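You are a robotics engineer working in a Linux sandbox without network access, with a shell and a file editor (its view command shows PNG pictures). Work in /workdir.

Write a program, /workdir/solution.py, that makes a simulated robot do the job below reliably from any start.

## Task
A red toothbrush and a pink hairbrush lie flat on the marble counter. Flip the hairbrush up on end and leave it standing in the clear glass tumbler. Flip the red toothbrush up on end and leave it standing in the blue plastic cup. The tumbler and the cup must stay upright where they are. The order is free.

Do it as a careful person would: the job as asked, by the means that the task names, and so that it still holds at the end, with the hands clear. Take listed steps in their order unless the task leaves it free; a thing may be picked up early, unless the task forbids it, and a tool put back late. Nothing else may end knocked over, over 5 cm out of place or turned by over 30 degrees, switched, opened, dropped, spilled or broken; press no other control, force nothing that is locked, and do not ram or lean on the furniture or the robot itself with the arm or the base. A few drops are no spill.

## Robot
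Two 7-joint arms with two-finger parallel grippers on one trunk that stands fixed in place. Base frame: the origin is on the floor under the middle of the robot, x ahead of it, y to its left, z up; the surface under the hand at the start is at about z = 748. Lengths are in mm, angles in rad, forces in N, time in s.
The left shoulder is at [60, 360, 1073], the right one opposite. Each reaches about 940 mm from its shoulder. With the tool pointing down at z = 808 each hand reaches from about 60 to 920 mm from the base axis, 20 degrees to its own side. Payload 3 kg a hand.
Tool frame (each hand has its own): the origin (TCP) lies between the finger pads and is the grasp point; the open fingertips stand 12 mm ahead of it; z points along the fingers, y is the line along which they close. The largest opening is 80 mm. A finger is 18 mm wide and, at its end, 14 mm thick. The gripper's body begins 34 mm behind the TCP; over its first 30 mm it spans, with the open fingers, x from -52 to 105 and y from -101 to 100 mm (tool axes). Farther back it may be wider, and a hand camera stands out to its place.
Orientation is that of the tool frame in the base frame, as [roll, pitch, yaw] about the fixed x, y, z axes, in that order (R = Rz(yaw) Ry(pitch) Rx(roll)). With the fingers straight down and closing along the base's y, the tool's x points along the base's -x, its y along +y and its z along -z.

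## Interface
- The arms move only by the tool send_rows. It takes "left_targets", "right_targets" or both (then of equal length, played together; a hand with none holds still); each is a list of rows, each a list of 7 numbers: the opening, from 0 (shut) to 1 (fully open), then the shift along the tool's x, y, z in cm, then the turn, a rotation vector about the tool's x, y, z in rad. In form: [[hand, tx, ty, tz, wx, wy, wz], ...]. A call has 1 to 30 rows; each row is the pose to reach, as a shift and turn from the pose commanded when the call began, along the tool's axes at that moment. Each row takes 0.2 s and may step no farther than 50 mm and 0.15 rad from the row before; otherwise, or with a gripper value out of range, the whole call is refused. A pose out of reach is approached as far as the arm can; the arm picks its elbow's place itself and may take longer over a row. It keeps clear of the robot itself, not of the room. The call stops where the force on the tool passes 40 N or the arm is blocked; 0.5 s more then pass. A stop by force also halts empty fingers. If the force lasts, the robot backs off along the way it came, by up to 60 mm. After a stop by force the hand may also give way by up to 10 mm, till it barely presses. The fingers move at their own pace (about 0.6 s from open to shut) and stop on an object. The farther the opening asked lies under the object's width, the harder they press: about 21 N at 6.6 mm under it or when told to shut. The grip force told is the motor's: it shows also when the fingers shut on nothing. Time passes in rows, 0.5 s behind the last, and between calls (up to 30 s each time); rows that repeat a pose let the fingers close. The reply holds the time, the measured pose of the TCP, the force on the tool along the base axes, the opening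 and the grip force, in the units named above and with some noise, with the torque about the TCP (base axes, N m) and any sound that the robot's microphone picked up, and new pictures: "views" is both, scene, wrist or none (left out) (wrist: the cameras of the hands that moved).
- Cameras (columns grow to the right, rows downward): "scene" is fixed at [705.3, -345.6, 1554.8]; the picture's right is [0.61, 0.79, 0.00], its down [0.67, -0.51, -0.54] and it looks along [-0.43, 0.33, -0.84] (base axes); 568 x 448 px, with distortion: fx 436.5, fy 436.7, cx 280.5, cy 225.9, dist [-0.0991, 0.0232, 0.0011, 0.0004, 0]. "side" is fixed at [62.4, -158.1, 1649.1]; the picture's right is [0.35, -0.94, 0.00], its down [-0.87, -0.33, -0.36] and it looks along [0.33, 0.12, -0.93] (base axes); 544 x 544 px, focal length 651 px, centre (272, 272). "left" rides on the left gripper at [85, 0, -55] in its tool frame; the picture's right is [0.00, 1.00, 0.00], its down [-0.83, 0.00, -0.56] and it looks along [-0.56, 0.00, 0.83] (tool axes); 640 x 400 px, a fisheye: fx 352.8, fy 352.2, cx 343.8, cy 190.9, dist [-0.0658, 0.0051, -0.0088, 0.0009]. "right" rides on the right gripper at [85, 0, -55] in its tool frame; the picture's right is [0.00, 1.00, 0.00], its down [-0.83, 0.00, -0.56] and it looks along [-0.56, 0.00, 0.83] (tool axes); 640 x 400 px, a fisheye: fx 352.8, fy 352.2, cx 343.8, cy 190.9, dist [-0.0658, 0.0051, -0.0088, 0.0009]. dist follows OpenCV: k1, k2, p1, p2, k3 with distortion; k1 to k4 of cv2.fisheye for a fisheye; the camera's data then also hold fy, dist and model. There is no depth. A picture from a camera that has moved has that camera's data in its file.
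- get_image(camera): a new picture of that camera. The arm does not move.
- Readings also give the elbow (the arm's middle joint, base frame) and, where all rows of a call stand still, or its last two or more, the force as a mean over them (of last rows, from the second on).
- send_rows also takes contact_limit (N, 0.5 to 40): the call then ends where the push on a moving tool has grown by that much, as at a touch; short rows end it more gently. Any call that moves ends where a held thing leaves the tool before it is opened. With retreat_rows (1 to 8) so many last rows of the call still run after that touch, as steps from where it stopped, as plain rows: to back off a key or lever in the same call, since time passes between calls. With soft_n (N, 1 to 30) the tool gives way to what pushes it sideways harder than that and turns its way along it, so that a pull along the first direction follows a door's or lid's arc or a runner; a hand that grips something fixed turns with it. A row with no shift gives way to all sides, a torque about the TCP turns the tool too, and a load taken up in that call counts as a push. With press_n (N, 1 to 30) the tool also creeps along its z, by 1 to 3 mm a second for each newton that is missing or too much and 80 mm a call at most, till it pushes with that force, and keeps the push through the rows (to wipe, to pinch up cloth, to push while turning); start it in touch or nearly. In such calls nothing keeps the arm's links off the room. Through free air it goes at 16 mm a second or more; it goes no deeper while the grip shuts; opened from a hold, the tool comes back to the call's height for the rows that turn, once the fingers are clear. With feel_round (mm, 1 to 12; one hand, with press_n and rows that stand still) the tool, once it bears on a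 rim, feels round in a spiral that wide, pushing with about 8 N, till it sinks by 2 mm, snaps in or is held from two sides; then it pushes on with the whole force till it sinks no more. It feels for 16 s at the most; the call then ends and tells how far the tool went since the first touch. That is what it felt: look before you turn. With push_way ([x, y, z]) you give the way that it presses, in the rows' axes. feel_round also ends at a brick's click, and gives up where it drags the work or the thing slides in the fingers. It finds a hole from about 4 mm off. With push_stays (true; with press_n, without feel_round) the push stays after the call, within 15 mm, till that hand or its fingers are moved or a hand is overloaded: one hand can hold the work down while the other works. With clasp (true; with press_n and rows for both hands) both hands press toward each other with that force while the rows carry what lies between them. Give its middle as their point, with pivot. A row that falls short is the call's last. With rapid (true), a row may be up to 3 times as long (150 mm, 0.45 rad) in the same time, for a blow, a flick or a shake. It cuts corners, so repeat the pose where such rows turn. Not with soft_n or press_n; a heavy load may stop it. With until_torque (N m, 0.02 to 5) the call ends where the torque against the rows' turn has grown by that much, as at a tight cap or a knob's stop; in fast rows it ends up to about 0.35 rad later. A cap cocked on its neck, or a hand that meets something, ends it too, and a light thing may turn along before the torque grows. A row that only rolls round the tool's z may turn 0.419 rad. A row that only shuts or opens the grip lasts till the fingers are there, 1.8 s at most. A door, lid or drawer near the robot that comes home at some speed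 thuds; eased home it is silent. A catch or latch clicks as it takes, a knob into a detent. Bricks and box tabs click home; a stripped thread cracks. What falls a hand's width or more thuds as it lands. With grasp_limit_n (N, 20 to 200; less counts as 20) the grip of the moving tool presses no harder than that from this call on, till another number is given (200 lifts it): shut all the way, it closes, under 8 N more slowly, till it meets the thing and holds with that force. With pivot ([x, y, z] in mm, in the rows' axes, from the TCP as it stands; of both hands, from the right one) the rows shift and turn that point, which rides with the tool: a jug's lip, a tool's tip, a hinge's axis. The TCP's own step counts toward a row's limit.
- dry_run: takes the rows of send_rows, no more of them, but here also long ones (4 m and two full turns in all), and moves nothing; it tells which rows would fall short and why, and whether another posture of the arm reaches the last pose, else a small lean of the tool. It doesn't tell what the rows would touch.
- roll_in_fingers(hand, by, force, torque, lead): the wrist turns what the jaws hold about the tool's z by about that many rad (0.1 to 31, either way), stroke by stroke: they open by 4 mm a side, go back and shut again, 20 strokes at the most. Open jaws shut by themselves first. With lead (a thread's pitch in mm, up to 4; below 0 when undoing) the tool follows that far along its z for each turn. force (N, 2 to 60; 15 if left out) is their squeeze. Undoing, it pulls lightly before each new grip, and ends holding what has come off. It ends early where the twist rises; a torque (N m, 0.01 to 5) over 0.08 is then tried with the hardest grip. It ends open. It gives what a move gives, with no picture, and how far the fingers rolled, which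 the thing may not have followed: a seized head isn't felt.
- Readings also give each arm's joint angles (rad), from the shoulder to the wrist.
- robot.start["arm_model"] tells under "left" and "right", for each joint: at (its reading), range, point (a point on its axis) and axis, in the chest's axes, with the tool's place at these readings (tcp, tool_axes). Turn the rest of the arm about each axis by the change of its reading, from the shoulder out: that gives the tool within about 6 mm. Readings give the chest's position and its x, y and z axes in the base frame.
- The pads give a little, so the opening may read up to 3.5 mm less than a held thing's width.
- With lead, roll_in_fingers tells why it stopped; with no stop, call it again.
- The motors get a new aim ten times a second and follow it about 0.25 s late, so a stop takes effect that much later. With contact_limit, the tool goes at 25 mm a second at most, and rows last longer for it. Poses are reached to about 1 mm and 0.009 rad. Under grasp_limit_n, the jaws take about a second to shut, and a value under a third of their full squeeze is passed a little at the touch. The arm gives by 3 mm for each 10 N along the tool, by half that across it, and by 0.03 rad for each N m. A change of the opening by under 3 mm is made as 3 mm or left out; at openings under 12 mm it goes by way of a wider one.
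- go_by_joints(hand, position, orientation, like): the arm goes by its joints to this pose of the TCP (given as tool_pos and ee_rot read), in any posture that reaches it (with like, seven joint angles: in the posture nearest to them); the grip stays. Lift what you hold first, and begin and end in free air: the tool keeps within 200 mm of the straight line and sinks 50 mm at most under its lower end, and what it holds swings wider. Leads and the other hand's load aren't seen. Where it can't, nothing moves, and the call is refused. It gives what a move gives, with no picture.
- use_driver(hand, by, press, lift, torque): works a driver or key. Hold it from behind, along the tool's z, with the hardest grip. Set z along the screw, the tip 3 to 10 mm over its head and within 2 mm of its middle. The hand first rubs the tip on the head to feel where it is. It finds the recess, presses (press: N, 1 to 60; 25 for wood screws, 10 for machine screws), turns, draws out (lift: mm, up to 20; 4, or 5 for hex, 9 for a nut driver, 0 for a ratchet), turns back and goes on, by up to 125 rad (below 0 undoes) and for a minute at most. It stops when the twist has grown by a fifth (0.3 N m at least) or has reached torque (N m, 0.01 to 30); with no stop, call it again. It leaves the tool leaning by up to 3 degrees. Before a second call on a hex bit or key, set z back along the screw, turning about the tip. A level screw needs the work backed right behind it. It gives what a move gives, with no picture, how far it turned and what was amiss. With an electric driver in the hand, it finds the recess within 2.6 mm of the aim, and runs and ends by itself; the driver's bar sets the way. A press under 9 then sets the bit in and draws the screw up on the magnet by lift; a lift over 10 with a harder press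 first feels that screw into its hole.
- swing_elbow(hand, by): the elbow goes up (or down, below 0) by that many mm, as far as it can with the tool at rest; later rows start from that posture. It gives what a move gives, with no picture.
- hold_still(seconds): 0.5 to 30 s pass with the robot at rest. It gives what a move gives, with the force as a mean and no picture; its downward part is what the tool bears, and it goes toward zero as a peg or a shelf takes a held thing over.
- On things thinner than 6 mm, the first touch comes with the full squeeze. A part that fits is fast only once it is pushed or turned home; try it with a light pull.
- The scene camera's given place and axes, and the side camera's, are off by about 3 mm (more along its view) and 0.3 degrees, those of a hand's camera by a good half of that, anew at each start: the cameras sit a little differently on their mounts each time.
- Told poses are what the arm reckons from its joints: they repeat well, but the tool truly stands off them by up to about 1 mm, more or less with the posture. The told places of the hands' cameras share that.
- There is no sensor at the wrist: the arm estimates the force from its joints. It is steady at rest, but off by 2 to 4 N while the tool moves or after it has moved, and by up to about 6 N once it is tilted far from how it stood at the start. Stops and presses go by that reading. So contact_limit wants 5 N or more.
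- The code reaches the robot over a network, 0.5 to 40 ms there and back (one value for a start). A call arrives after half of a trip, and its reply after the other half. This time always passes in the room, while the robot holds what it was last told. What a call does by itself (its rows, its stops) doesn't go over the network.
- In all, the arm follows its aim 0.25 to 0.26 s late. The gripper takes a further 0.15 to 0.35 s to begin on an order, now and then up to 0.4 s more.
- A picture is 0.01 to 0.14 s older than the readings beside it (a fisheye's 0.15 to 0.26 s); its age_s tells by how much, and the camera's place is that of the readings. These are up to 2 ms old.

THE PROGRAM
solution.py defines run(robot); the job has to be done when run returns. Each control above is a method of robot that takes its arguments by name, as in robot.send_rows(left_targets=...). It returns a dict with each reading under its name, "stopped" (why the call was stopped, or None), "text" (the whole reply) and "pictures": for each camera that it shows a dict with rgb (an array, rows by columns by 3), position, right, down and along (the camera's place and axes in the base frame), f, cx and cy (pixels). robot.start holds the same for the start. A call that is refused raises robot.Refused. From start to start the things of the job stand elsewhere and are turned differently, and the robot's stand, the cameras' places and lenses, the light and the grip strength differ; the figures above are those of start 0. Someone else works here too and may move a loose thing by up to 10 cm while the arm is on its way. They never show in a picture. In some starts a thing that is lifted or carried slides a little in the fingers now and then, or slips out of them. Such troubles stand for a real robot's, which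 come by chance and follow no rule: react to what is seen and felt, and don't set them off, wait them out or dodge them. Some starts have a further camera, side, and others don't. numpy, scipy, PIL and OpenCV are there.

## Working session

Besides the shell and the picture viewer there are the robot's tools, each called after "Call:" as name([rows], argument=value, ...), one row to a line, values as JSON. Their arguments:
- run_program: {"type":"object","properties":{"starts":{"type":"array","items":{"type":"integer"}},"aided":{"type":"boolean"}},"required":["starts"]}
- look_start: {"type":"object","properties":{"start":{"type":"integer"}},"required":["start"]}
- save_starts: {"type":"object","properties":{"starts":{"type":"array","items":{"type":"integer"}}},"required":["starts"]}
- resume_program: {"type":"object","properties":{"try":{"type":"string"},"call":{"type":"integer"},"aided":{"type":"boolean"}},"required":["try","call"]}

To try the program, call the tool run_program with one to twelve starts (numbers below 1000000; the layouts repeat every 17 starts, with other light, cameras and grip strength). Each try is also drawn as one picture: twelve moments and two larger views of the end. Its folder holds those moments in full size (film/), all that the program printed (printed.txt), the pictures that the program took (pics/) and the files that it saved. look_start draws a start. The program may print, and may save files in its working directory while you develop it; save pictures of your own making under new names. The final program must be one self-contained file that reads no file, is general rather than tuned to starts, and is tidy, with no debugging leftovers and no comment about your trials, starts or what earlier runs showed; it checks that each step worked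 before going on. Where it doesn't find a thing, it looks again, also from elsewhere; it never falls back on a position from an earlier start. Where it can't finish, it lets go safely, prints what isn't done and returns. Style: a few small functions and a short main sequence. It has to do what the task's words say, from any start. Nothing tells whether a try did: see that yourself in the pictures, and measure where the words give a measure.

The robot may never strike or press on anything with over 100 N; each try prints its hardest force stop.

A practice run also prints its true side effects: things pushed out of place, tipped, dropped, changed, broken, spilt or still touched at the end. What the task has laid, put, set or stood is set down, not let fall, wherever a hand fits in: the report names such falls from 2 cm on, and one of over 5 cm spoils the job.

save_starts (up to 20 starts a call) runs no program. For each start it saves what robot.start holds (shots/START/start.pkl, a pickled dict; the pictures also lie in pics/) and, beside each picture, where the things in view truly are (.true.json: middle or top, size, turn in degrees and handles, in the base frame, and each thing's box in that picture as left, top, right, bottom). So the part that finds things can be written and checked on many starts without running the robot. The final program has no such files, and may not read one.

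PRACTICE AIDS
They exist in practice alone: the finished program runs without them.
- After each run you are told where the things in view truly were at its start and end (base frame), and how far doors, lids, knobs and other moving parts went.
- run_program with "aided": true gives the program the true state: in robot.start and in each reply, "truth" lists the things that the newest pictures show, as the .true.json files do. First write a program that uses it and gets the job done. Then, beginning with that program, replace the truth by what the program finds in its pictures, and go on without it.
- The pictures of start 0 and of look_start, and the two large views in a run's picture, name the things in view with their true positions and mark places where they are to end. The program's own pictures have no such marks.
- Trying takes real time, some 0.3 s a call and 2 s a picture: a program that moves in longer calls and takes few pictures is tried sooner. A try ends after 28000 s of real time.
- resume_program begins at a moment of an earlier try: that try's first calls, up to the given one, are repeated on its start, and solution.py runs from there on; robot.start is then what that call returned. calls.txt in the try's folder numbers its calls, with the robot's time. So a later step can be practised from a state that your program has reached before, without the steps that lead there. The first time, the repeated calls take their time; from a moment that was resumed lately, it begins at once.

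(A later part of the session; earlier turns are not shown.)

View /workdir/pics/a.png

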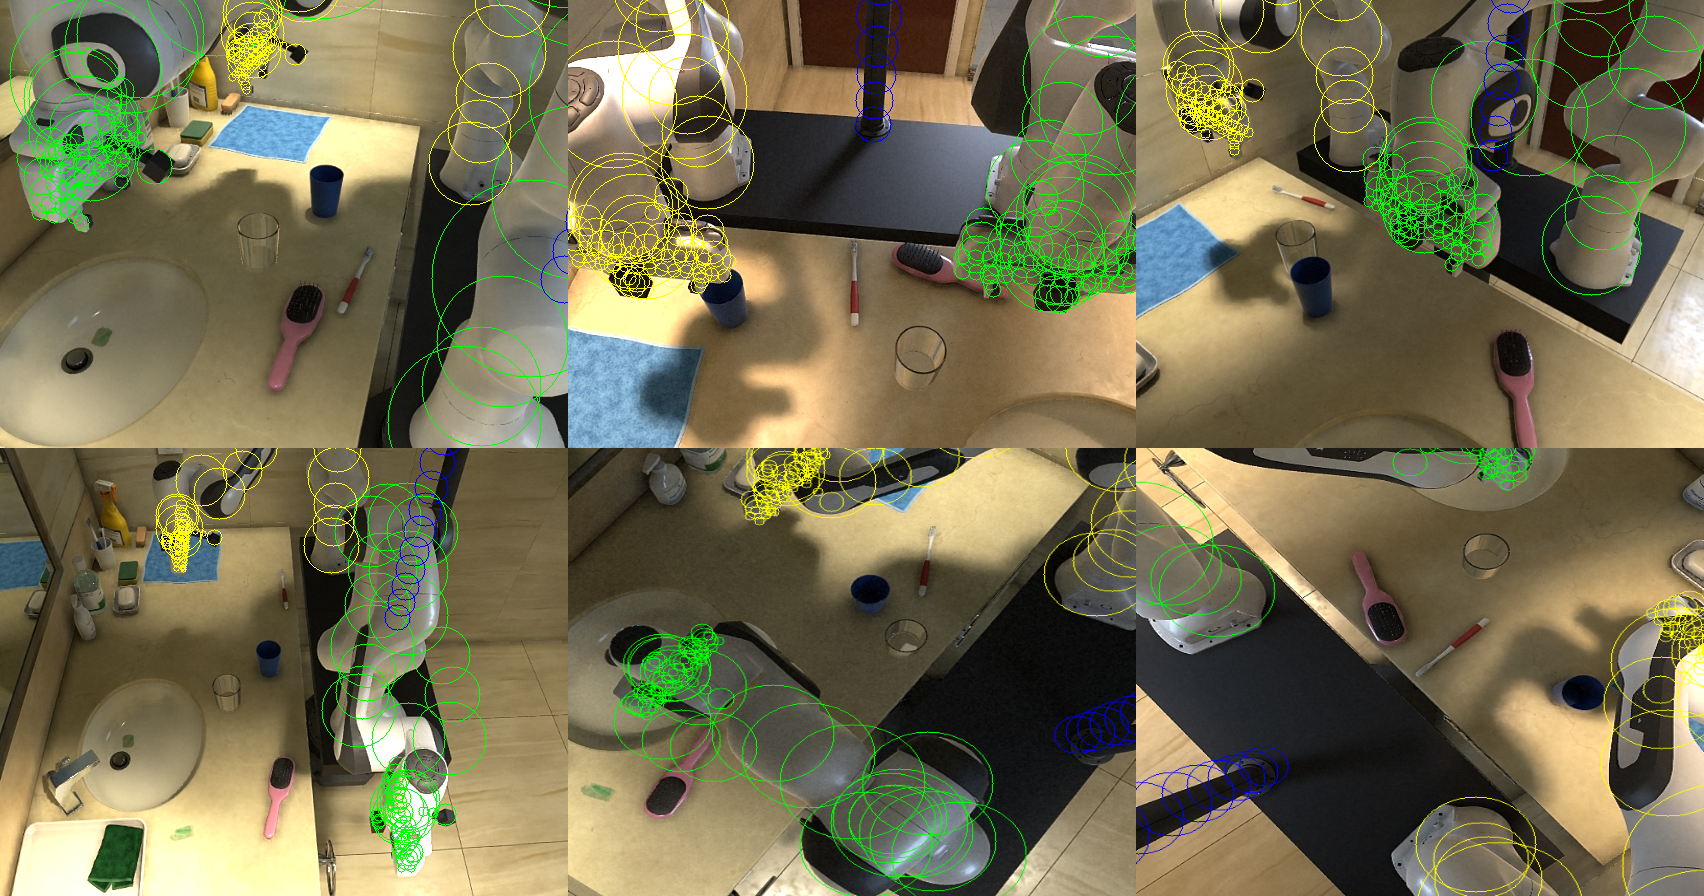

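```bash
cd /workdir && ls -la . parts dev runs && cat parts/a_head.py parts/b_robot.py
```

```text
.:
total 64
drwxr-xr-x  8 agent agent  4096 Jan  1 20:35 .
drwxr-xr-x 22 root  root   4096 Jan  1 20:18 ..
drwxr-xr-x  2 agent agent  4096 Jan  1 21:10 dev
drwxr-xr-x  2 agent agent  4096 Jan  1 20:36 parts
drwxr-xr-x  2 agent agent  4096 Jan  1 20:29 pics
drwxr-xr-x 13 agent agent  4096 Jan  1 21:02 runs
drwxr-xr-x 59 agent agent  4096 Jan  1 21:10 shots
-rw-r--r--  1 agent agent 29605 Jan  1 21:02 solution.py
drwxr-xr-x  3 agent agent  4096 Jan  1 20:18 start0

dev:
total 44
drwxr-xr-x 2 agent agent 4096 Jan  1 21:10 .
drwxr-xr-x 8 agent agent 4096 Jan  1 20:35 ..
-rw-r--r-- 1 agent agent 4027 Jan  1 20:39 aided_job.py
-rw-r--r-- 1 agent agent 1639 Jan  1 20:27 base.py
-rw-r--r-- 1 agent agent 1683 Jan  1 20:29 cam.py
-rw-r--r-- 1 agent agent 3078 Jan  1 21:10 colours.py
-rw-r--r-- 1 agent agent 1537 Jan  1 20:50 griptest.py
-rw-r--r-- 1 agent agent 1584 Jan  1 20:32 kin.py
-rw-r--r-- 1 agent agent 1223 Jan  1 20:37 plantest.py
-rw-r--r-- 1 agent agent  722 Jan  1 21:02 t.py
-rw-r--r-- 1 agent agent  762 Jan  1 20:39 truthplaces.py

parts:
total 40
drwxr-xr-x 2 agent agent 4096 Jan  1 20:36 .
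drwxr-xr-x 8 agent agent 4096 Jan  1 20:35 ..
-rw-r--r-- 1 agent agent 5092 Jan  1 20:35 a_head.py
-rw-r--r-- 1 agent agent 9064 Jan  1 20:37 b_robot.py
-rw-r--r-- 1 agent agent 9938 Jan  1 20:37 d_plan.py

runs:
total 52
drwxr-xr-x 13 agent agent 4096 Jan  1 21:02 .
drwxr-xr-x  8 agent agent 4096 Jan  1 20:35 ..
drwxr-xr-x  4 agent agent 4096 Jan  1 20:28 002_start3
drwxr-xr-x  4 agent agent 4096 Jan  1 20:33 003_start3
drwxr-xr-x  4 agent agent 4096 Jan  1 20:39 004_start13
drwxr-xr-x  4 agent agent 4096 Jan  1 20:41 005_start0
drwxr-xr-x  4 agent agent 4096 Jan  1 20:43 005_start13
drwxr-xr-x  4 agent agent 4096 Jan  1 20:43 005_start16
drwxr-xr-x  4 agent agent 4096 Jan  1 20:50 006_start15
drwxr-xr-x  4 agent agent 4096 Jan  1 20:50 006_start16
drwxr-xr-x  4 agent agent 4096 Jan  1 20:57 007_start13
drwxr-xr-x  4 agent agent 4096 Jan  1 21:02 008_start13
drwxr-xr-x  3 agent agent 4096 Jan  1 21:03 009_start16
"""Stand the toothbrush in the plastic cup and the hairbrush in the tumbler.

Lengths are in mm, angles in rad, poses are 4x4 matrices in the base frame. A brush's own frame
has its origin at the end of the handle, x toward the head and z toward the bristles.
"""
from dataclasses import dataclass
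from itertools import product

import cv2
import numpy as np
from scipy.spatial.distance import cdist
from scipy.spatial.transform import Rotation

COUNTER = 748.0
UP = np.array([0.0, 0.0, 1.0])
OTHER = {"left": "right", "right": "left"}
FULL_OPENING = 80.0
MIN_GAP = 5.0


@dataclass(frozen=True, eq=False)
class Cup:
    name: str
    rim: float          # outer radius at the top
    foot: float         # outer radius at the bottom
    height: float
    floor: float        # height of the inside of the bottom


@dataclass(frozen=True, eq=False)
class Brush:
    name: str
    cup: Cup
    outline: tuple      # rows of x, half width, half thickness
    bristles: tuple     # rows of x, y, z, radius
    rest: float         # height of the axis when it lies flat
    holds: tuple        # where to hold it for standing it up
    handles: tuple      # where else it can be held to shift it
    tilts: tuple        # leans of the hand toward the head, in degrees
    opening: float
    tip_gap: float      # between the fingertips and the counter
    heel: float         # how far off the cup's middle the handle's end is set
    lean: float         # lean from upright at which it is let go, in degrees

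    @property
    def length(self):
        return self.outline[-1][0]

    def half_size(self, x):
        stations, widths, heights = np.transpose(self.outline)
        return np.interp(x, stations, widths), np.interp(x, stations, heights)

    def balls(self):
        """Spheres (x, y, z, radius) that cover the brush."""
        rows = list(self.bristles)
        for x in np.linspace(8, self.length - 8, 13):
            width, height = self.half_size(x)
            rows += [(x, y, 0, height + 2) for y in {-max(width - height - 2, 0), max(width - height - 2, 0)}]
        return np.array(rows, float)


TUMBLER = Cup("tumbler", rim=39.5, foot=35.0, height=92.0, floor=12.0)
BEAKER = Cup("plastic cup", rim=36.5, foot=28.0, height=100.0, floor=4.0)
TOOTHBRUSH = Brush(
    "toothbrush", BEAKER,
    outline=((0, 4, 4), (8, 6.5, 5.5), (55, 7.5, 6), (96, 5.5, 5), (150, 3.8, 3.5), (162, 6, 3), (190, 5, 3)),
    bristles=((168, 0, 7, 8), (182, 0, 7, 8)),
    rest=5.0, holds=(138, 128, 146), handles=(85, 55, 25), tilts=(10, 0, 20),
    opening=34.0, tip_gap=1.0, heel=15.0, lean=23.0)
HAIRBRUSH = Brush(
    "hairbrush", TUMBLER,
    outline=((0, 4, 4), (4, 10, 7), (12, 13.5, 9), (50, 14.5, 9), (98, 12, 8), (122, 27, 8), (168, 34, 8),
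             (210, 30, 8), (226, 19, 8), (234, 4, 6)),
    bristles=tuple((x, y, 18, 17) for x in (155, 182, 209) for y in (-11, 11)),
    rest=9.0, holds=(138, 150), handles=(85, 55), tilts=(0, 8, -8),
    opening=80.0, tip_gap=3.0, heel=16.0, lean=26.0)
BRUSHES, CUPS = (TOOTHBRUSH, HAIRBRUSH), (BEAKER, TUMBLER)


class Setback(Exception):
    """A step did not work; the job goes on with a new look."""


# ---------------------------------------------------------------- geometry

def unit(v):
    return v / np.maximum(np.linalg.norm(v, axis=-1, keepdims=True), 1e-9)


def heading(angle):
    return np.stack([np.cos(angle), np.sin(angle), np.zeros_like(angle)], -1)


def frame(origin, x, z):
    """Poses from an origin and two square unit axes; all three may be arrays of them."""
    origin, x, z = np.broadcast_arrays(origin, x, z)
    pose = np.zeros(origin.shape[:-1] + (4, 4))
    pose[..., :3, :] = np.stack([x, np.cross(z, x), z, origin], -1)
    pose[..., 3, 3] = 1
    return pose


def motion(shift=(0, 0, 0), turn=(0, 0, 0)):
    """Poses from a shift and a rotation vector, or from arrays of them."""
    axes = Rotation.from_rotvec(turn).as_matrix()
    return frame(np.asarray(shift, float), axes[..., 0], axes[..., 2])


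def raised(pose, height):
    return motion(height * UP) @ pose


def carried(poses, points):
    """The points (m, 3) as each of the poses places them."""
    return points @ np.swapaxes(poses[..., :3, :3], -1, -2) + poses[..., None, :3, 3]


def placed(poses, balls):
    """The spheres (m, 4) as each of the poses places them."""
    centres = carried(poses, balls[:, :3])
    return np.concatenate([centres, np.broadcast_to(balls[:, 3:], centres.shape[:-1] + (1,))], -1)


def step_between(a, b):
    """Shift and rotation vector that lead from pose a to pose b, in a's axes."""
    change = np.linalg.inv(a) @ b
    return change[..., :3, 3], Rotation.from_matrix(change[..., :3, :3]).as_rotvec()


def blend(a, b, share):
    shift, turn = step_between(a, b)
    return a @ motion(shift * share, turn * share)


def ball_gap(balls, others):
    """Least gap from each set of spheres (n, m, 4) to the other spheres (k, 4)."""
    flat = balls.reshape(-1, 4)
    gaps = (cdist(flat[:, :3], others[:, :3]) - others[:, 3]).min(1) - flat[:, 3]
    return gaps.reshape(balls.shape[:-1]).min(-1)


# ---------------------------------------------------------------- the robot

CAMERA = frame(np.array([85.0, 0, -55]), np.array([0.0, 1, 0]), unit(np.array([-0.56, 0, 0.83])))
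MAST = np.array([(-120, 0, z, 45) for z in range(780, 1700, 70)], float)
NOTHING = np.zeros((0, 4))
HAND_BODY = 49
PARKED = np.array([0.0, -0.75, 0.0, 2.35, 0.0, 1.65, 0.0])
SEEDS = np.array([(swing, 0.1, 0.4 - swing, 2.2, roll, 1.4, turn)
                  for swing, roll, turn in product((-0.5, 0.3, 1.0), (-1.4, 0.0, 1.4), (-2.2, 0.6))])


def hand_balls(opening):
    """Spheres that cover the gripper, in the tool frame."""
    rows = [(x, y, -43, 9) for x in (-10, 10) for y in np.linspace(-93, 93, 13)]
    rows += [(0, y, z, 21) for y in np.linspace(-81, 81, 7) for z in (-62, -86)]
    rows += [(-41, y, z, 15) for y in (-6, 6) for z in (-53, -68)]
    rows += [(89, 0, -65, 22), (62, 0, -79, 10), (40, 0, -87, 10), (0, 0, -105, 38), (0, 0, -140, 52)]
    for side in (-1, 1):
        rows += [(0, side * y, -112, 18) for y in (55, 85)]
        rows += [(0, side * (opening / 2 + y), z, r) for y, z, r in ((7, 3, 10), (14, -11, 10), (19, -26, 12))]
    return np.array(rows, float)


class Arm:
    """Kinematics and shape of one arm; postures come in arrays (n, 7)."""

    def __init__(self, model, chest):
        self.at = np.array(model["at"])
        self.low, self.high = np.transpose(model["range"])
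        self.points = np.array(model["point"]) + chest
        self.axes = unit(np.array(model["axis"]))
        x, _, z = unit(np.array(model["tool_axes"]))
        self.tool = frame(np.array(model["tcp"]) + chest, unit(x - z * (x @ z)), z)
        _, shoulder, upper, elbow, wrist, _, flange = self.points
        back = self.axes[4] * np.sign(self.axes[4] @ (elbow - wrist))
        inward = -np.sign(shoulder[1]) * self.axes[5]
        self.column = np.array([(*shoulder[:2], z, r) for z, r in ((790, 105), (880, 75), (970, 75), (1073, 100))])
        self.shape = [(link, np.array([(*centre, radius) for centre, radius in balls])) for link, balls in (
            (2, [(shoulder + (upper - shoulder) * share, 75) for share in (0.35, 0.65)]),
            (3, [(upper, 70), (elbow + 50 * self.axes[3], 68), (elbow - 50 * self.axes[3], 68)]),
            (5, [(wrist + back * far, 70) for far in (384, 300, 220)]
             + [(wrist + back * far + inward * aside, radius)
                for far, aside, radius in ((150, 60, 52), (80, 80, 50), (0, 75, 66))]),
            (6, [(wrist, 66), (flange, 64), (flange - 55 * z, 60), (flange + 35 * z, 56)]))]

    def links(self, postures):
        """How far each link, the base first, is moved from where the model has it."""
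        moves = [np.tile(np.eye(4), (len(postures), 1, 1))]
        for angle, axis, point in zip((postures - self.at).T, self.axes, self.points):
            turn = motion(turn=np.outer(angle, axis))
            turn[:, :3, 3] = point - turn[:, :3, :3] @ point
            moves.append(moves[-1] @ turn)
        return np.stack(moves, 1)

    def tool_poses(self, postures):
        return self.links(postures)[:, 7] @ self.tool

    def balls(self, postures, hand):
        """Spheres that cover the moving links, and last the hand's, in each posture."""
        links = self.links(postures)
        parts = [placed(links[:, link], balls) for link, balls in self.shape]
        return np.concatenate(parts + [placed(links[:, 7] @ self.tool, hand)], 1)

    def solve(self, poses, postures, rounds):
        """The postures for these tool poses that least joint motion leads to, and which got there."""
        for _ in range(rounds):
            links = self.links(postures)
            tools, turns = links[:, 7] @ self.tool, links[:, :7, :3, :3]
            axes = np.einsum("njab,jb->nja", turns, self.axes)
            points = np.einsum("njab,jb->nja", turns, self.points) + links[:, :7, :3, 3]
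            jacobian = np.concatenate([np.cross(axes, tools[:, None, :3, 3] - points) / 300, axes], 2)
            twist = Rotation.from_matrix(poses[..., :3, :3] @ np.swapaxes(tools[:, :3, :3], 1, 2)).as_rotvec()
            error = np.c_[(poses[..., :3, 3] - tools[:, :3, 3]) / 300, twist]
            square = np.swapaxes(jacobian, 1, 2) @ jacobian + 1e-3 * np.eye(6)
            step = (jacobian @ np.linalg.solve(square, error[..., None]))[..., 0]
            step /= np.maximum(1, np.abs(step).max(1, keepdims=True) / 0.5)
            postures = np.clip(postures + step, self.low + 0.04, self.high - 0.04)
        return postures, np.linalg.norm(error, axis=1) < 0.005


def footprints(places):
    """The middles of the cups and the ends of the brushes."""
    return np.reshape([carried(pose, np.array([[0, 0, 0], [getattr(thing, "length", 0), 0, 0]]))
                       for thing, pose in places.items()], (-1, 3))


class Room:
    """What a moving arm has to keep clear of."""

    def __init__(self, places, without=(), extra=NOTHING):
        spots = np.vstack([footprints(places), (0, 0, 0)])
        self.right_limit = min(-520.0, spots[:, 1].min() - 45)
        self.far_limit = max(740.0, spots[:, 0].max() + 120)
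        here = {thing: pose for thing, pose in places.items() if thing not in without}
        self.cups = [(cup, here[cup][:2, 3]) for cup in CUPS if cup in here]
        self.balls = np.vstack([MAST, extra] + [placed(here[b], b.balls()) for b in BRUSHES if b in here])

    def gap(self, balls):
        """Least gap between each set of spheres (n, m, 4) and the room."""
        x, y, z, radius = np.moveaxis(balls, -1, 0)
        gaps = [z - COUNTER + 12, y - self.right_limit, self.far_limit - x]
        for cup, middle in self.cups:
            out, over = np.hypot(x - middle[0], y - middle[1]) - cup.rim, z - COUNTER - cup.height
            gaps.append(np.hypot(np.maximum(out, 0), np.maximum(over, 0)) + np.minimum(np.maximum(out, over), 0))
        return np.minimum((np.min(gaps, 0) - radius).min(-1), ball_gap(balls, self.balls))

    def arm_gap(self, arm, postures, hand):
        """Least gap of the arm, in each posture, to the room and to its own column."""
        balls = arm.balls(postures, hand)
        return np.minimum(self.gap(balls), ball_gap(balls[:, 8:], arm.column) - 10)


class Rig:
    """The robot with its latest readings."""

    def __init__(self, robot):
        self.robot, self.now = robot, robot.start
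        chest = np.array(robot.start["chest position"])
        self.arms = {hand: Arm(robot.start["arm_model"][hand], chest) for hand in OTHER}
        self.opening = {hand: FULL_OPENING for hand in OTHER}

    def pose(self, hand):
        axes = Rotation.from_euler("xyz", self.now[hand + "_ee_rot"]).as_matrix()
        return frame(np.array(self.now[hand + "_tool_pos"]), axes[:, 0], axes[:, 2])

    def posture(self, hand):
        return np.array(self.now[hand + "_joint angles"])

    def width(self, hand):
        return self.now[hand + "_width"]

    def body(self, hand, postures=None, pad=0.0):
        """Spheres (k, 4) that cover an arm as it stands, or in all of the given postures."""
        arm = self.arms[hand]
        postures = self.posture(hand) if postures is None else postures
        moving = arm.balls(np.atleast_2d(postures), hand_balls(self.width(hand))).reshape(-1, 4)
        return np.vstack([arm.column, moving]) + (0, 0, 0, pad)

    def send(self, hand, rows, **options):
        share = self.opening[hand] / FULL_OPENING
        self.now = self.robot.send_rows(**{hand + "_targets": [[share, *map(float, row)] for row in rows]}, **options)
        return not self.now["stopped"]

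    def grip(self, hand, opening):
        self.opening[hand] = opening
        self.send(hand, np.zeros((5, 6)))

    def slide(self, hand, pose, step=25.0, **options):
        """Move the tool straight to a pose; tell whether it got there unhindered."""
        shift, turn = step_between(self.pose(hand), pose)
        count = int(np.clip(np.ceil(max(np.linalg.norm(shift) / step, np.linalg.norm(turn) / 0.08)), 1, 29))
        shares = np.r_[np.arange(1, count + 1) / count, 1]
        free = self.send(hand, np.outer(shares, np.r_[shift / 10, turn]), **options)
        shift, turn = step_between(self.pose(hand), pose)
        return free and np.linalg.norm(shift) < 5 and np.linalg.norm(turn) < 0.05

    def swing(self, hand, route):
        """Move the arm by its joints through the postures of a route."""
        for posture, pose in zip(route, self.arms[hand].tool_poses(np.array(route))):
            if np.abs(posture - self.posture(hand)).max() < 0.06:
                continue
            try:
                self.now = self.robot.go_by_joints(
                    hand=hand, position=pose[:3, 3].tolist(), like=posture.tolist(),
                    orientation=Rotation.from_matrix(pose[:3, :3]).as_euler("xyz").tolist())
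            except self.robot.Refused as refusal:
                raise Setback(f"the {hand} arm was refused its way: {refusal}")
            if self.now["stopped"]:
                raise Setback(f"the {hand} arm was stopped: {self.now['stopped']}")
```

```bash
cd /workdir && cat parts/d_plan.py dev/aided_job.py dev/truthplaces.py dev/cam.py dev/plantest.py
```

```text
# ---------------------------------------------------------------- planning

HOVER = 120.0


@dataclass
class Plan:
    """One pick and the put that follows it."""
    brush: Brush
    hand: str
    grasp: np.ndarray       # tool pose on the lying brush
    hold: np.ndarray        # the brush's pose in the tool frame
    above: np.ndarray       # posture over the grasp
    goal: np.ndarray        # the brush's pose where it is let go
    cost: float
    sweep: np.ndarray       # postures that the arm passes
    carry: list = None      # route to the pose over the cup; none if the brush is only shifted


def follow(arm, room, postures, poses, hand):
    """Lead the arm from each posture along its row of tool poses (n, k, 4, 4).

    Returns the postures (n, k, 7) and a cost, which is infinite where the way is not open.
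    """
    track, cost, gap = [], np.zeros(len(postures)), np.full(len(postures), np.inf)
    for k in range(poses.shape[1]):
        live = np.isfinite(cost)
        postures = postures.copy()
        if live.any():
            postures[live], reached = arm.solve(poses[live, k], postures[live], 6 if k else 24)
            cost[np.flatnonzero(live)[~reached]] = np.inf
        live = np.isfinite(cost)
        if live.any():
            gap[live] = np.minimum(gap[live], room.arm_gap(arm, postures[live], hand))
            cost[gap < MIN_GAP] = np.inf
        track.append(postures)
    track = np.stack(track, 1)
    slack = np.minimum(track - arm.low, arm.high - track).min((1, 2))
    cost[np.abs(np.diff(track, axis=1)).max((1, 2), initial=0) > 0.7] = np.inf
    return track, cost + np.maximum(0, 35 - gap) / 10 + 6 * np.maximum(0, 0.4 - slack)


def ways(arm, room, poses, hand, near):
    """For rows of tool poses, all open ways as (cost, row, postures), the best first."""
    rows = np.flatnonzero(room.gap(placed(poses, hand)).min(1) >= MIN_GAP)
    if not len(rows):
        return []
    seeds = np.vstack([near, SEEDS])
    rows, seeds = np.repeat(rows, len(seeds)), np.tile(seeds, (len(rows), 1))
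    track, cost = follow(arm, room, seeds, poses[rows], hand)
    cost += 0.25 * np.linalg.norm(track[:, 0] - near, axis=1)
    return [(cost[i], rows[i], track[i]) for i in np.argsort(cost) if np.isfinite(cost[i])]


def passed(route):
    """Closely spaced postures along a route."""
    return np.vstack([np.linspace(a, b, int(np.abs(b - a).max() / 0.07) + 2) for a, b in zip(route, route[1:])])


def find_route(arm, room, start, end, hand):
    """Postures that lead from start to end by straight joint moves, or None."""
    ends = np.array([start, end])
    needed = min(25.0, room.arm_gap(arm, ends, hand).min() - 2)
    detours = [[]]
    for height in (70, 170):
        first, last = arm.solve(raised(arm.tool_poses(ends), height), ends, 12)[0]
        detours += [[last], [first], [first, last]]
    for detour in detours + [[PARKED], [first, PARKED], [PARKED, last], [first, PARKED, last]]:
        if room.arm_gap(arm, passed([start, *detour, end]), hand).min() >= needed:
            return [*detour, end]
    return None


def grasp_pose(brush, lying, station, tilt, side):
    """The tool across a lying brush, leaning toward its head; side 1 has the camera on that side."""
    along, tilt = unit(lying[:3, 0] * (1, 1, 0)), np.radians(tilt)
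    z = -np.sin(tilt) * along - np.cos(tilt) * UP
    tips = lying[:3, 3] + station * lying[:3, 0]
    tips[2] = COUNTER + brush.tip_gap + 9 * abs(np.sin(tilt))
    return frame(tips - 12 * z, side * (np.cos(tilt) * along - np.sin(tilt) * UP), z)


def grasp_ways(arm, room, brush, lying, stations):
    """Open ways down onto the brush as (cost, grasp pose, postures), the best one of each grasp."""
    choices = list(product(enumerate(stations), enumerate(brush.tilts), (1, -1)))
    grasps = np.array([grasp_pose(brush, lying, station, tilt, side) for (_, station), (_, tilt), side in choices])
    descents = np.stack([raised(grasps, height) for height in (HOVER, HOVER / 2, HOVER / 4, 0)], 1)
    best = {}
    for cost, row, track in ways(arm, room, descents, hand_balls(brush.opening), PARKED):
        (i, _), (j, _), side = choices[row]
        best.setdefault(row, (cost + 0.4 * (i + j) + 0.8 * (side < 0), grasps[row], track))
    return sorted(best.values(), key=lambda way: way[0])


def standing_pose(brush, cup_pose, toward, lean, heel, height):
    """The brush in or over its cup, leaning toward a heading with its back first."""
    out = heading(np.asarray(toward, float))
    origin = cup_pose[:3, 3] - heel * out + (brush.cup.floor + height) * UP
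    return frame(origin, np.sin(lean) * out + np.cos(lean) * UP, np.sin(lean) * UP - np.cos(lean) * out)


def entry_poses(brush, cup_pose, toward):
    """The brush's poses on its way from over the cup to where it is let go."""
    lean, depth = np.radians(brush.lean), brush.cup.height - brush.cup.floor
    return np.stack([standing_pose(brush, cup_pose, toward, lean * share, heel, height) for share, heel, height in (
        (0.3, 0.0, depth + 35), (0.4, 0.3 * brush.heel, depth / 2), (0.7, 0.8 * brush.heel, 8.0),
        (1.0, brush.heel, 1.0))], -3)


def exit_poses(tool):
    back = tool @ motion((0, 0, -55))
    return np.stack([back, raised(back @ motion((0, 0, -25)), 90)], -3)


def plan_entry(arm, places, brush, hold, start, others):
    """The best way to stand a held brush in its cup: (cost, goal, carry route, postures), or None."""
    room, apart = Room(places, [brush], others), Room(places, [brush, brush.cup])
    hand = hand_balls(brush.opening)
    loaded = np.vstack([hand, placed(hold, brush.balls())])
    entries = entry_poses(brush, places[brush.cup], np.arange(0, 2 * np.pi, np.pi / 10))
    spare = apart.gap(placed(entries, brush.balls())).min(1)
    entries, spare = entries[spare > 15], spare[spare > 15]
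    tools = entries @ np.linalg.inv(hold)
    found = ways(arm, room, np.concatenate([tools, exit_poses(tools[:, -1])], 1), hand, start) if len(tools) else []
    found = sorted(((cost + max(0, 90 - spare[row]) / 25, row, track) for cost, row, track in found),
                   key=lambda way: way[0])
    for cost, row, track in found[:8]:
        route = find_route(arm, room, start, track[0], loaded)
        if route:
            return cost + 0.5 * len(route), entries[row, -1], route, np.vstack([passed([start, *route]), track])
    return None


def plan_standing(rig, places, brush, tries=4):
    """The best plan, with either arm, to take a lying brush straight to its cup, or None."""
    plans = []
    for hand, arm in rig.arms.items():
        others, count = rig.body(OTHER[hand], PARKED, pad=20), 0
        for cost, grasp, track in grasp_ways(arm, Room(places, [brush], others), brush, places[brush], brush.holds):
            if count >= tries or any(plan.cost < cost + 1 for plan in plans):
                break
            hold = np.linalg.inv(grasp) @ places[brush]
            entry = plan_entry(arm, places, brush, hold, track[0], others)
            count += 1 if entry else 0.4
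            if entry:
                more, goal, route, sweep = entry
                plans.append(Plan(brush, hand, grasp, hold, track[0], goal, cost + more, np.vstack([track, sweep]), route))
    return min(plans, key=lambda plan: plan.cost, default=None)


def shifted_poses(places, brush):
    """Nearby poses on the counter where a lying brush has more room, the most promising first."""
    lying, room = places[brush], Room(places, [brush])
    middle = motion(lying[:3, 3] + brush.length / 2 * lying[:3, 0])
    steps = np.array(list(product((-40, 0, 40, 80), (-80, -40, 0, 40, 80), (0, -0.45, 0.45, -0.9, 0.9))))
    poses = middle @ motion(steps * (1, 1, 0), np.outer(steps[:, 2], UP)) @ np.linalg.inv(middle) @ lying
    ends = carried(poses, np.array([[0, 0, 0], [brush.length, 0, 0]]))
    known = footprints(places)
    inside = ((ends[..., :2] > known.min(0)[:2] - (0, 20)) & (ends[..., :2] < known.max(0)[:2] + 20)).all((1, 2))
    clear = np.min([room.gap(placed(raised(blend(lying, poses, share), 10), brush.balls()))
                    for share in (0.25, 0.5, 0.75, 1.0)], 0) > 10
    grasps = np.array([grasp_pose(brush, pose, brush.holds[0], brush.tilts[0], 1) for pose in poses])
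    spare = room.gap(placed(grasps, hand_balls(0)[:HAND_BODY]))
    travel = np.linalg.norm(ends - carried(lying, np.array([[0, 0, 0], [brush.length, 0, 0]])), axis=-1).max(1)
    order = np.argsort(travel - 4 * np.minimum(spare, 25))
    return poses[order][(inside & clear & (spare > 10) & (travel > 1))[order]]


def shift_poses(grasp, target):
    """The tool's poses from a grasp, low over the counter, to setting the brush down and rising."""
    return np.stack([raised(blend(grasp, target, share), height) for share, height in (
        (0, 12), (0.33, 12), (0.67, 12), (1, 12), (1, 0), (1, HOVER / 3), (1, HOVER))], -3)


def plan_shift(rig, places, brush):
    """A plan to lay a brush a little aside, where it can be taken to its cup, or None."""
    lying, hand_shape, options = places[brush], hand_balls(brush.opening), []
    for hand, arm in rig.arms.items():
        room = Room(places, [brush], rig.body(OTHER[hand], PARKED, pad=20))
        options += [(*way, hand, room) for way in grasp_ways(arm, room, brush, lying, brush.handles + brush.holds)[:6]]
    options.sort(key=lambda option: option[0])
    for goal in shifted_poses(places, brush)[:25]:
        for cost, grasp, track, hand, room in options:
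            hold = np.linalg.inv(grasp) @ lying
            poses = shift_poses(grasp, goal @ np.linalg.inv(hold))
            onward, more = follow(rig.arms[hand], room, track[-1:], poses[None], hand_shape)
            if np.isfinite(more[0]):
                if plan_standing(rig, {**places, brush: goal}, brush, tries=1):
                    return Plan(brush, hand, grasp, hold, track[0], goal, cost + more[0], np.vstack([track, onward[0]]))
                break
    return None


import pickle
np.set_printoptions(precision=2,suppress=True,linewidth=200)
LOG=[]
_tr=open('trace.txt','w')
import builtins
def print(*a): builtins.print(*a,file=_tr,flush=True)
def snap(rig,cams,tag):
    T=[]
    for c in cams:
        if c in rig.robot.start['pictures']:
            r=rig.robot.get_image(camera=c); T+=r['truth']
            LOG.append(dict(tag=tag,cam=c,pic=r['pictures'][c],truth=r['truth'],now={k:v for k,v in rig.now.items() if k not in('pictures','truth','text')}))
    return T
def travel(rig,hand,q,places,load=NOTHING,without=()):
    route=find_route(rig.arms[hand],Room(places,without,rig.body(OTHER[hand],pad=20)),rig.posture(hand),q,np.vstack([hand_balls(rig.width(hand)),load]))
    if route is None: raise Setback('no route')
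    rig.swing(hand,route)
def inhand(rig,hand,b,T,tag):
    t=[t for t in T if t['name']==b.name and t['centre'][2]!=846]
    if not t: print('   ',tag,'not seen'); return
    t=t[0]; I=np.linalg.inv(rig.pose(hand))
    print('   ',tag,'t',rig.now['clock'],'w',rig.width(hand),'grip',rig.now[hand+'_grip_force'],'F',rig.now[hand+'_ft_force'],'centre in tool',carried(I,np.array([t['centre']]))[0],'handle',carried(I,np.array(t['handles']))[0],'tilt',t['tilt'],'ftz',t['foot_top_z'],rig.now['stopped'])
def do(rig,places,b):
    p=plan_standing(rig,places,b) or plan_shift(rig,places,b)
    if p is None: print('no plan'); return True
    h=p.hand; print(b.name,h,'shift' if p.carry is None else 'stand',p.cost)
    rig.grip(h,b.opening); travel(rig,h,p.above,places)
    T=snap(rig,[h],'above'); new=true_places(T); old=places[b]; places.update(new)
    if np.abs(places[b]-old).max()>8: print('moved',old[:3,3],places[b][:3,3]); return False
    ok=rig.slide(h,raised(p.grasp,30)); T=snap(rig,[h],'low'); new=true_places(T); places.update(new)
    if np.abs(places[b]-old).max()>8: print('moved late',old[:3,3],places[b][:3,3]); rig.slide(h,raised(p.grasp,HOVER)); return False
    ok=rig.slide(h,p.grasp,contact_limit=12); print('   down',ok,rig.pose(h)[:3,3]-p.grasp[:3,3],rig.now[h+'_ft_force'])
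    rig.grip(h,0); inhand(rig,h,b,snap(rig,[h],'shut'),'shut')
    if p.carry is None:
        P=shift_poses(p.grasp,p.goal@np.linalg.inv(p.hold))
        for k in (0,3,4): rig.slide(h,P[k]); inhand(rig,h,b,snap(rig,[h],'shift'),'shift')
        rig.grip(h,b.opening); rig.slide(h,P[-1]); places.update(true_places(snap(rig,[h],'above'))); return False
    rig.slide(h,raised(p.grasp,HOVER)); inhand(rig,h,b,snap(rig,[h,OTHER[h],'scene'],'lifted'),'lifted')
    rig.swing(h,p.carry); T=snap(rig,[h,OTHER[h],'scene','side'],'hover'); inhand(rig,h,b,T,'hover')
    if rig.width(h)<3: print('LOST'); rig.grip(h,80); return False
    new=true_places(T)
    if b.cup in new and np.abs(new[b.cup]-places[b.cup]).max()>5: print('CUP MOVED',new[b.cup][:3,3],places[b.cup][:3,3]); places[b.cup]=new[b.cup]
    tools=entry_poses(b,places[b.cup],np.arctan2(p.goal[1,0],p.goal[0,0]))@np.linalg.inv(p.hold)
    for t in tools:
        ok=rig.slide(h,t,contact_limit=8); inhand(rig,h,b,snap(rig,[OTHER[h]],'entry'),'entry %s'%ok)
    rig.grip(h,b.opening); inhand(rig,h,b,snap(rig,[h,OTHER[h]],'open'),'open')
    for t in exit_poses(rig.pose(h)): rig.slide(h,t)
    inhand(rig,h,b,snap(rig,[h],'exit'),'exit')
    places[b]=p.goal
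    return True
def run(robot):
    rig=Rig(robot); places=true_places(robot.start['truth'])
    try:
        for b in BRUSHES:
            for k in range(5):
                for h in OTHER: travel(rig,h,PARKED,places)
                places.update({k:v for k,v in true_places(snap(rig,['left','right','scene','side'],'park')).items() if k in CUPS or abs(v[2,0])<0.3})
                try:
                    if do(rig,places,b): break
                except Setback as e:
                    print('SETBACK',rig.now['clock'],e)
                    for h in OTHER: rig.grip(h,80)
        for h in OTHER: travel(rig,h,PARKED,places)
        snap(rig,['left','right','scene','side'],'end')
    finally:
        pickle.dump(LOG,open('log.pkl','wb'))
def true_places(things):
    out={}
    for t in things:
        if 'centre' not in t or 'size' not in t: continue
        for b in BRUSHES:
            if t['name']==b.name and not (b is TOOTHBRUSH and t['centre'][2]==846 and t['tilt']==81):
                c=np.array(t['centre']); x=unit(c-np.array(t['handles'][0])); 
                if t['foot_top_z'][1]<825:
                    x2=heading(np.radians(t['yaw'])); x=x2 if t['tilt']<20 else unit(x*(1,1,0)); o=c-x*b.length/2; o[2]=COUNTER+b.rest
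                    out[b]=frame(o,x,UP)
                else:
                    z=unit(UP-x*x[2]); out[b]=frame(c-x*b.length/2,x,z)
        for c in CUPS:
            if t['name']==c.name: out[c]=motion((t['centre'][0],t['centre'][1],COUNTER))
    return out
import numpy as np, cv2, json
def project(pic,P):
    P=np.asarray(P,float)-pic['position']
    x,y,z=P@pic['right'],P@pic['down'],P@pic['along']
    k=pic.get('dist'); model=pic.get('model')
    if model=='fisheye':
        r=np.hypot(x,y)+1e-9; th=np.arctan2(r,z); t2=th*th
        s=th*(1+t2*(k[0]+t2*(k[1]+t2*(k[2]+t2*k[3]))))/r
        u,v,ok=x*s,y*s,th<1.1
    else:
        zz=np.maximum(z,1e-3); u,v=x/zz,y/zz; r2=u*u+v*v; ok=(z>1)&(r2<1.2)
        if k is not None:
            s=1+r2*(k[0]+r2*(k[1]+r2*k[4]))
            u,v=u*s+2*k[2]*u*v+k[3]*(r2+2*u*u), v*s+k[2]*(r2+2*v*v)+2*k[3]*u*v
    return u*pic['f']+pic['cx'], v*pic.get('fy',pic['f'])+pic['cy'], ok
def load(path):
    p=json.load(open(path+'.json'))
    for k in ('position','right','down','along'): p[k]=np.array(p[k])
    p['rgb']=cv2.imread(path+'.png')[:,:,::-1].copy(); return p
def plane(pic,o,a,b,ra,rb,res):
    A,B=np.meshgrid(np.arange(*ra,res),np.arange(*rb,res))
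    P=np.array(o)+A[...,None]*np.array(a)+B[...,None]*np.array(b)
    u,v,ok=project(pic,P)
    return cv2.remap(pic['rgb'],np.where(ok,u,-9).astype(np.float32),v.astype(np.float32),cv2.INTER_CUBIC)
def grid(im,ra,rb,res,st=10,gain=1.8):
    im=np.clip(im*gain,0,255).astype(np.uint8)[:,:,::-1].copy(); ov=im.copy()
    for a in range(int(np.ceil(ra[0]/st))*st,ra[1],st):
        x=int((a-ra[0])/res); cv2.line(ov,(x,0),(x,9999),(0,255,0),1)
        if a%(2*st)==0: cv2.putText(im,str(a),(x,12),0,0.4,(255,255,255))
    for b in range(int(np.ceil(rb[0]/st))*st,rb[1],st):
        y=int((b-rb[0])/res); cv2.line(ov,(0,y),(9999,y),(0,255,0),1); cv2.putText(im,str(b),(0,y),0,0.4,(255,255,255))
    return cv2.addWeighted(im,0.8,ov,0.2,0)
import sys,pickle,json,time,glob
exec(''.join(open(f'/workdir/{f}').read() for f in ('parts/a_head.py','parts/b_robot.py','parts/d_plan.py','dev/truthplaces.py')))
np.set_printoptions(precision=2,suppress=True,linewidth=200)
class R: pass
for i in map(int,sys.argv[1:]):
    R.start=pickle.load(open(f'/workdir/shots/{i}/start.pkl','rb')); rig=Rig(R)
    places=true_places([t for f in glob.glob(f'/workdir/shots/{i}/pics/*.true.json') for t in json.load(open(f))['things']])
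    for b in BRUSHES:
        t=time.time(); p=plan_standing(rig,places,b)
        if p is None:
            p=plan_shift(rig,places,b)
            if p is None: print(i,b.name,'NONE',round(time.time()-t,1)); continue
            print(i,b.name,'SHIFT',p.hand,'t %.1f'%(time.time()-t),'d %.0f'%np.linalg.inv(p.hold)[0,3],(np.linalg.inv(places[b])@p.goal)[:2,[0,3]].ravel())
            places[b]=p.goal; p=plan_standing(rig,places,b)
        H=np.linalg.inv(p.hold)
        print(i,b.name[:5],p.hand,'cost %.1f t %.1f'%(p.cost,time.time()-t),'d %.0f tilt %.0f side %d'%(H[0,3],np.degrees(np.arcsin(-H[0,2])),np.sign(H[0,0])),'lean to %.0f'%np.degrees(np.arctan2(p.goal[1,0],p.goal[0,0])),len(p.carry),p.above,p.carry[-1])
        places[b]=p.goal
```

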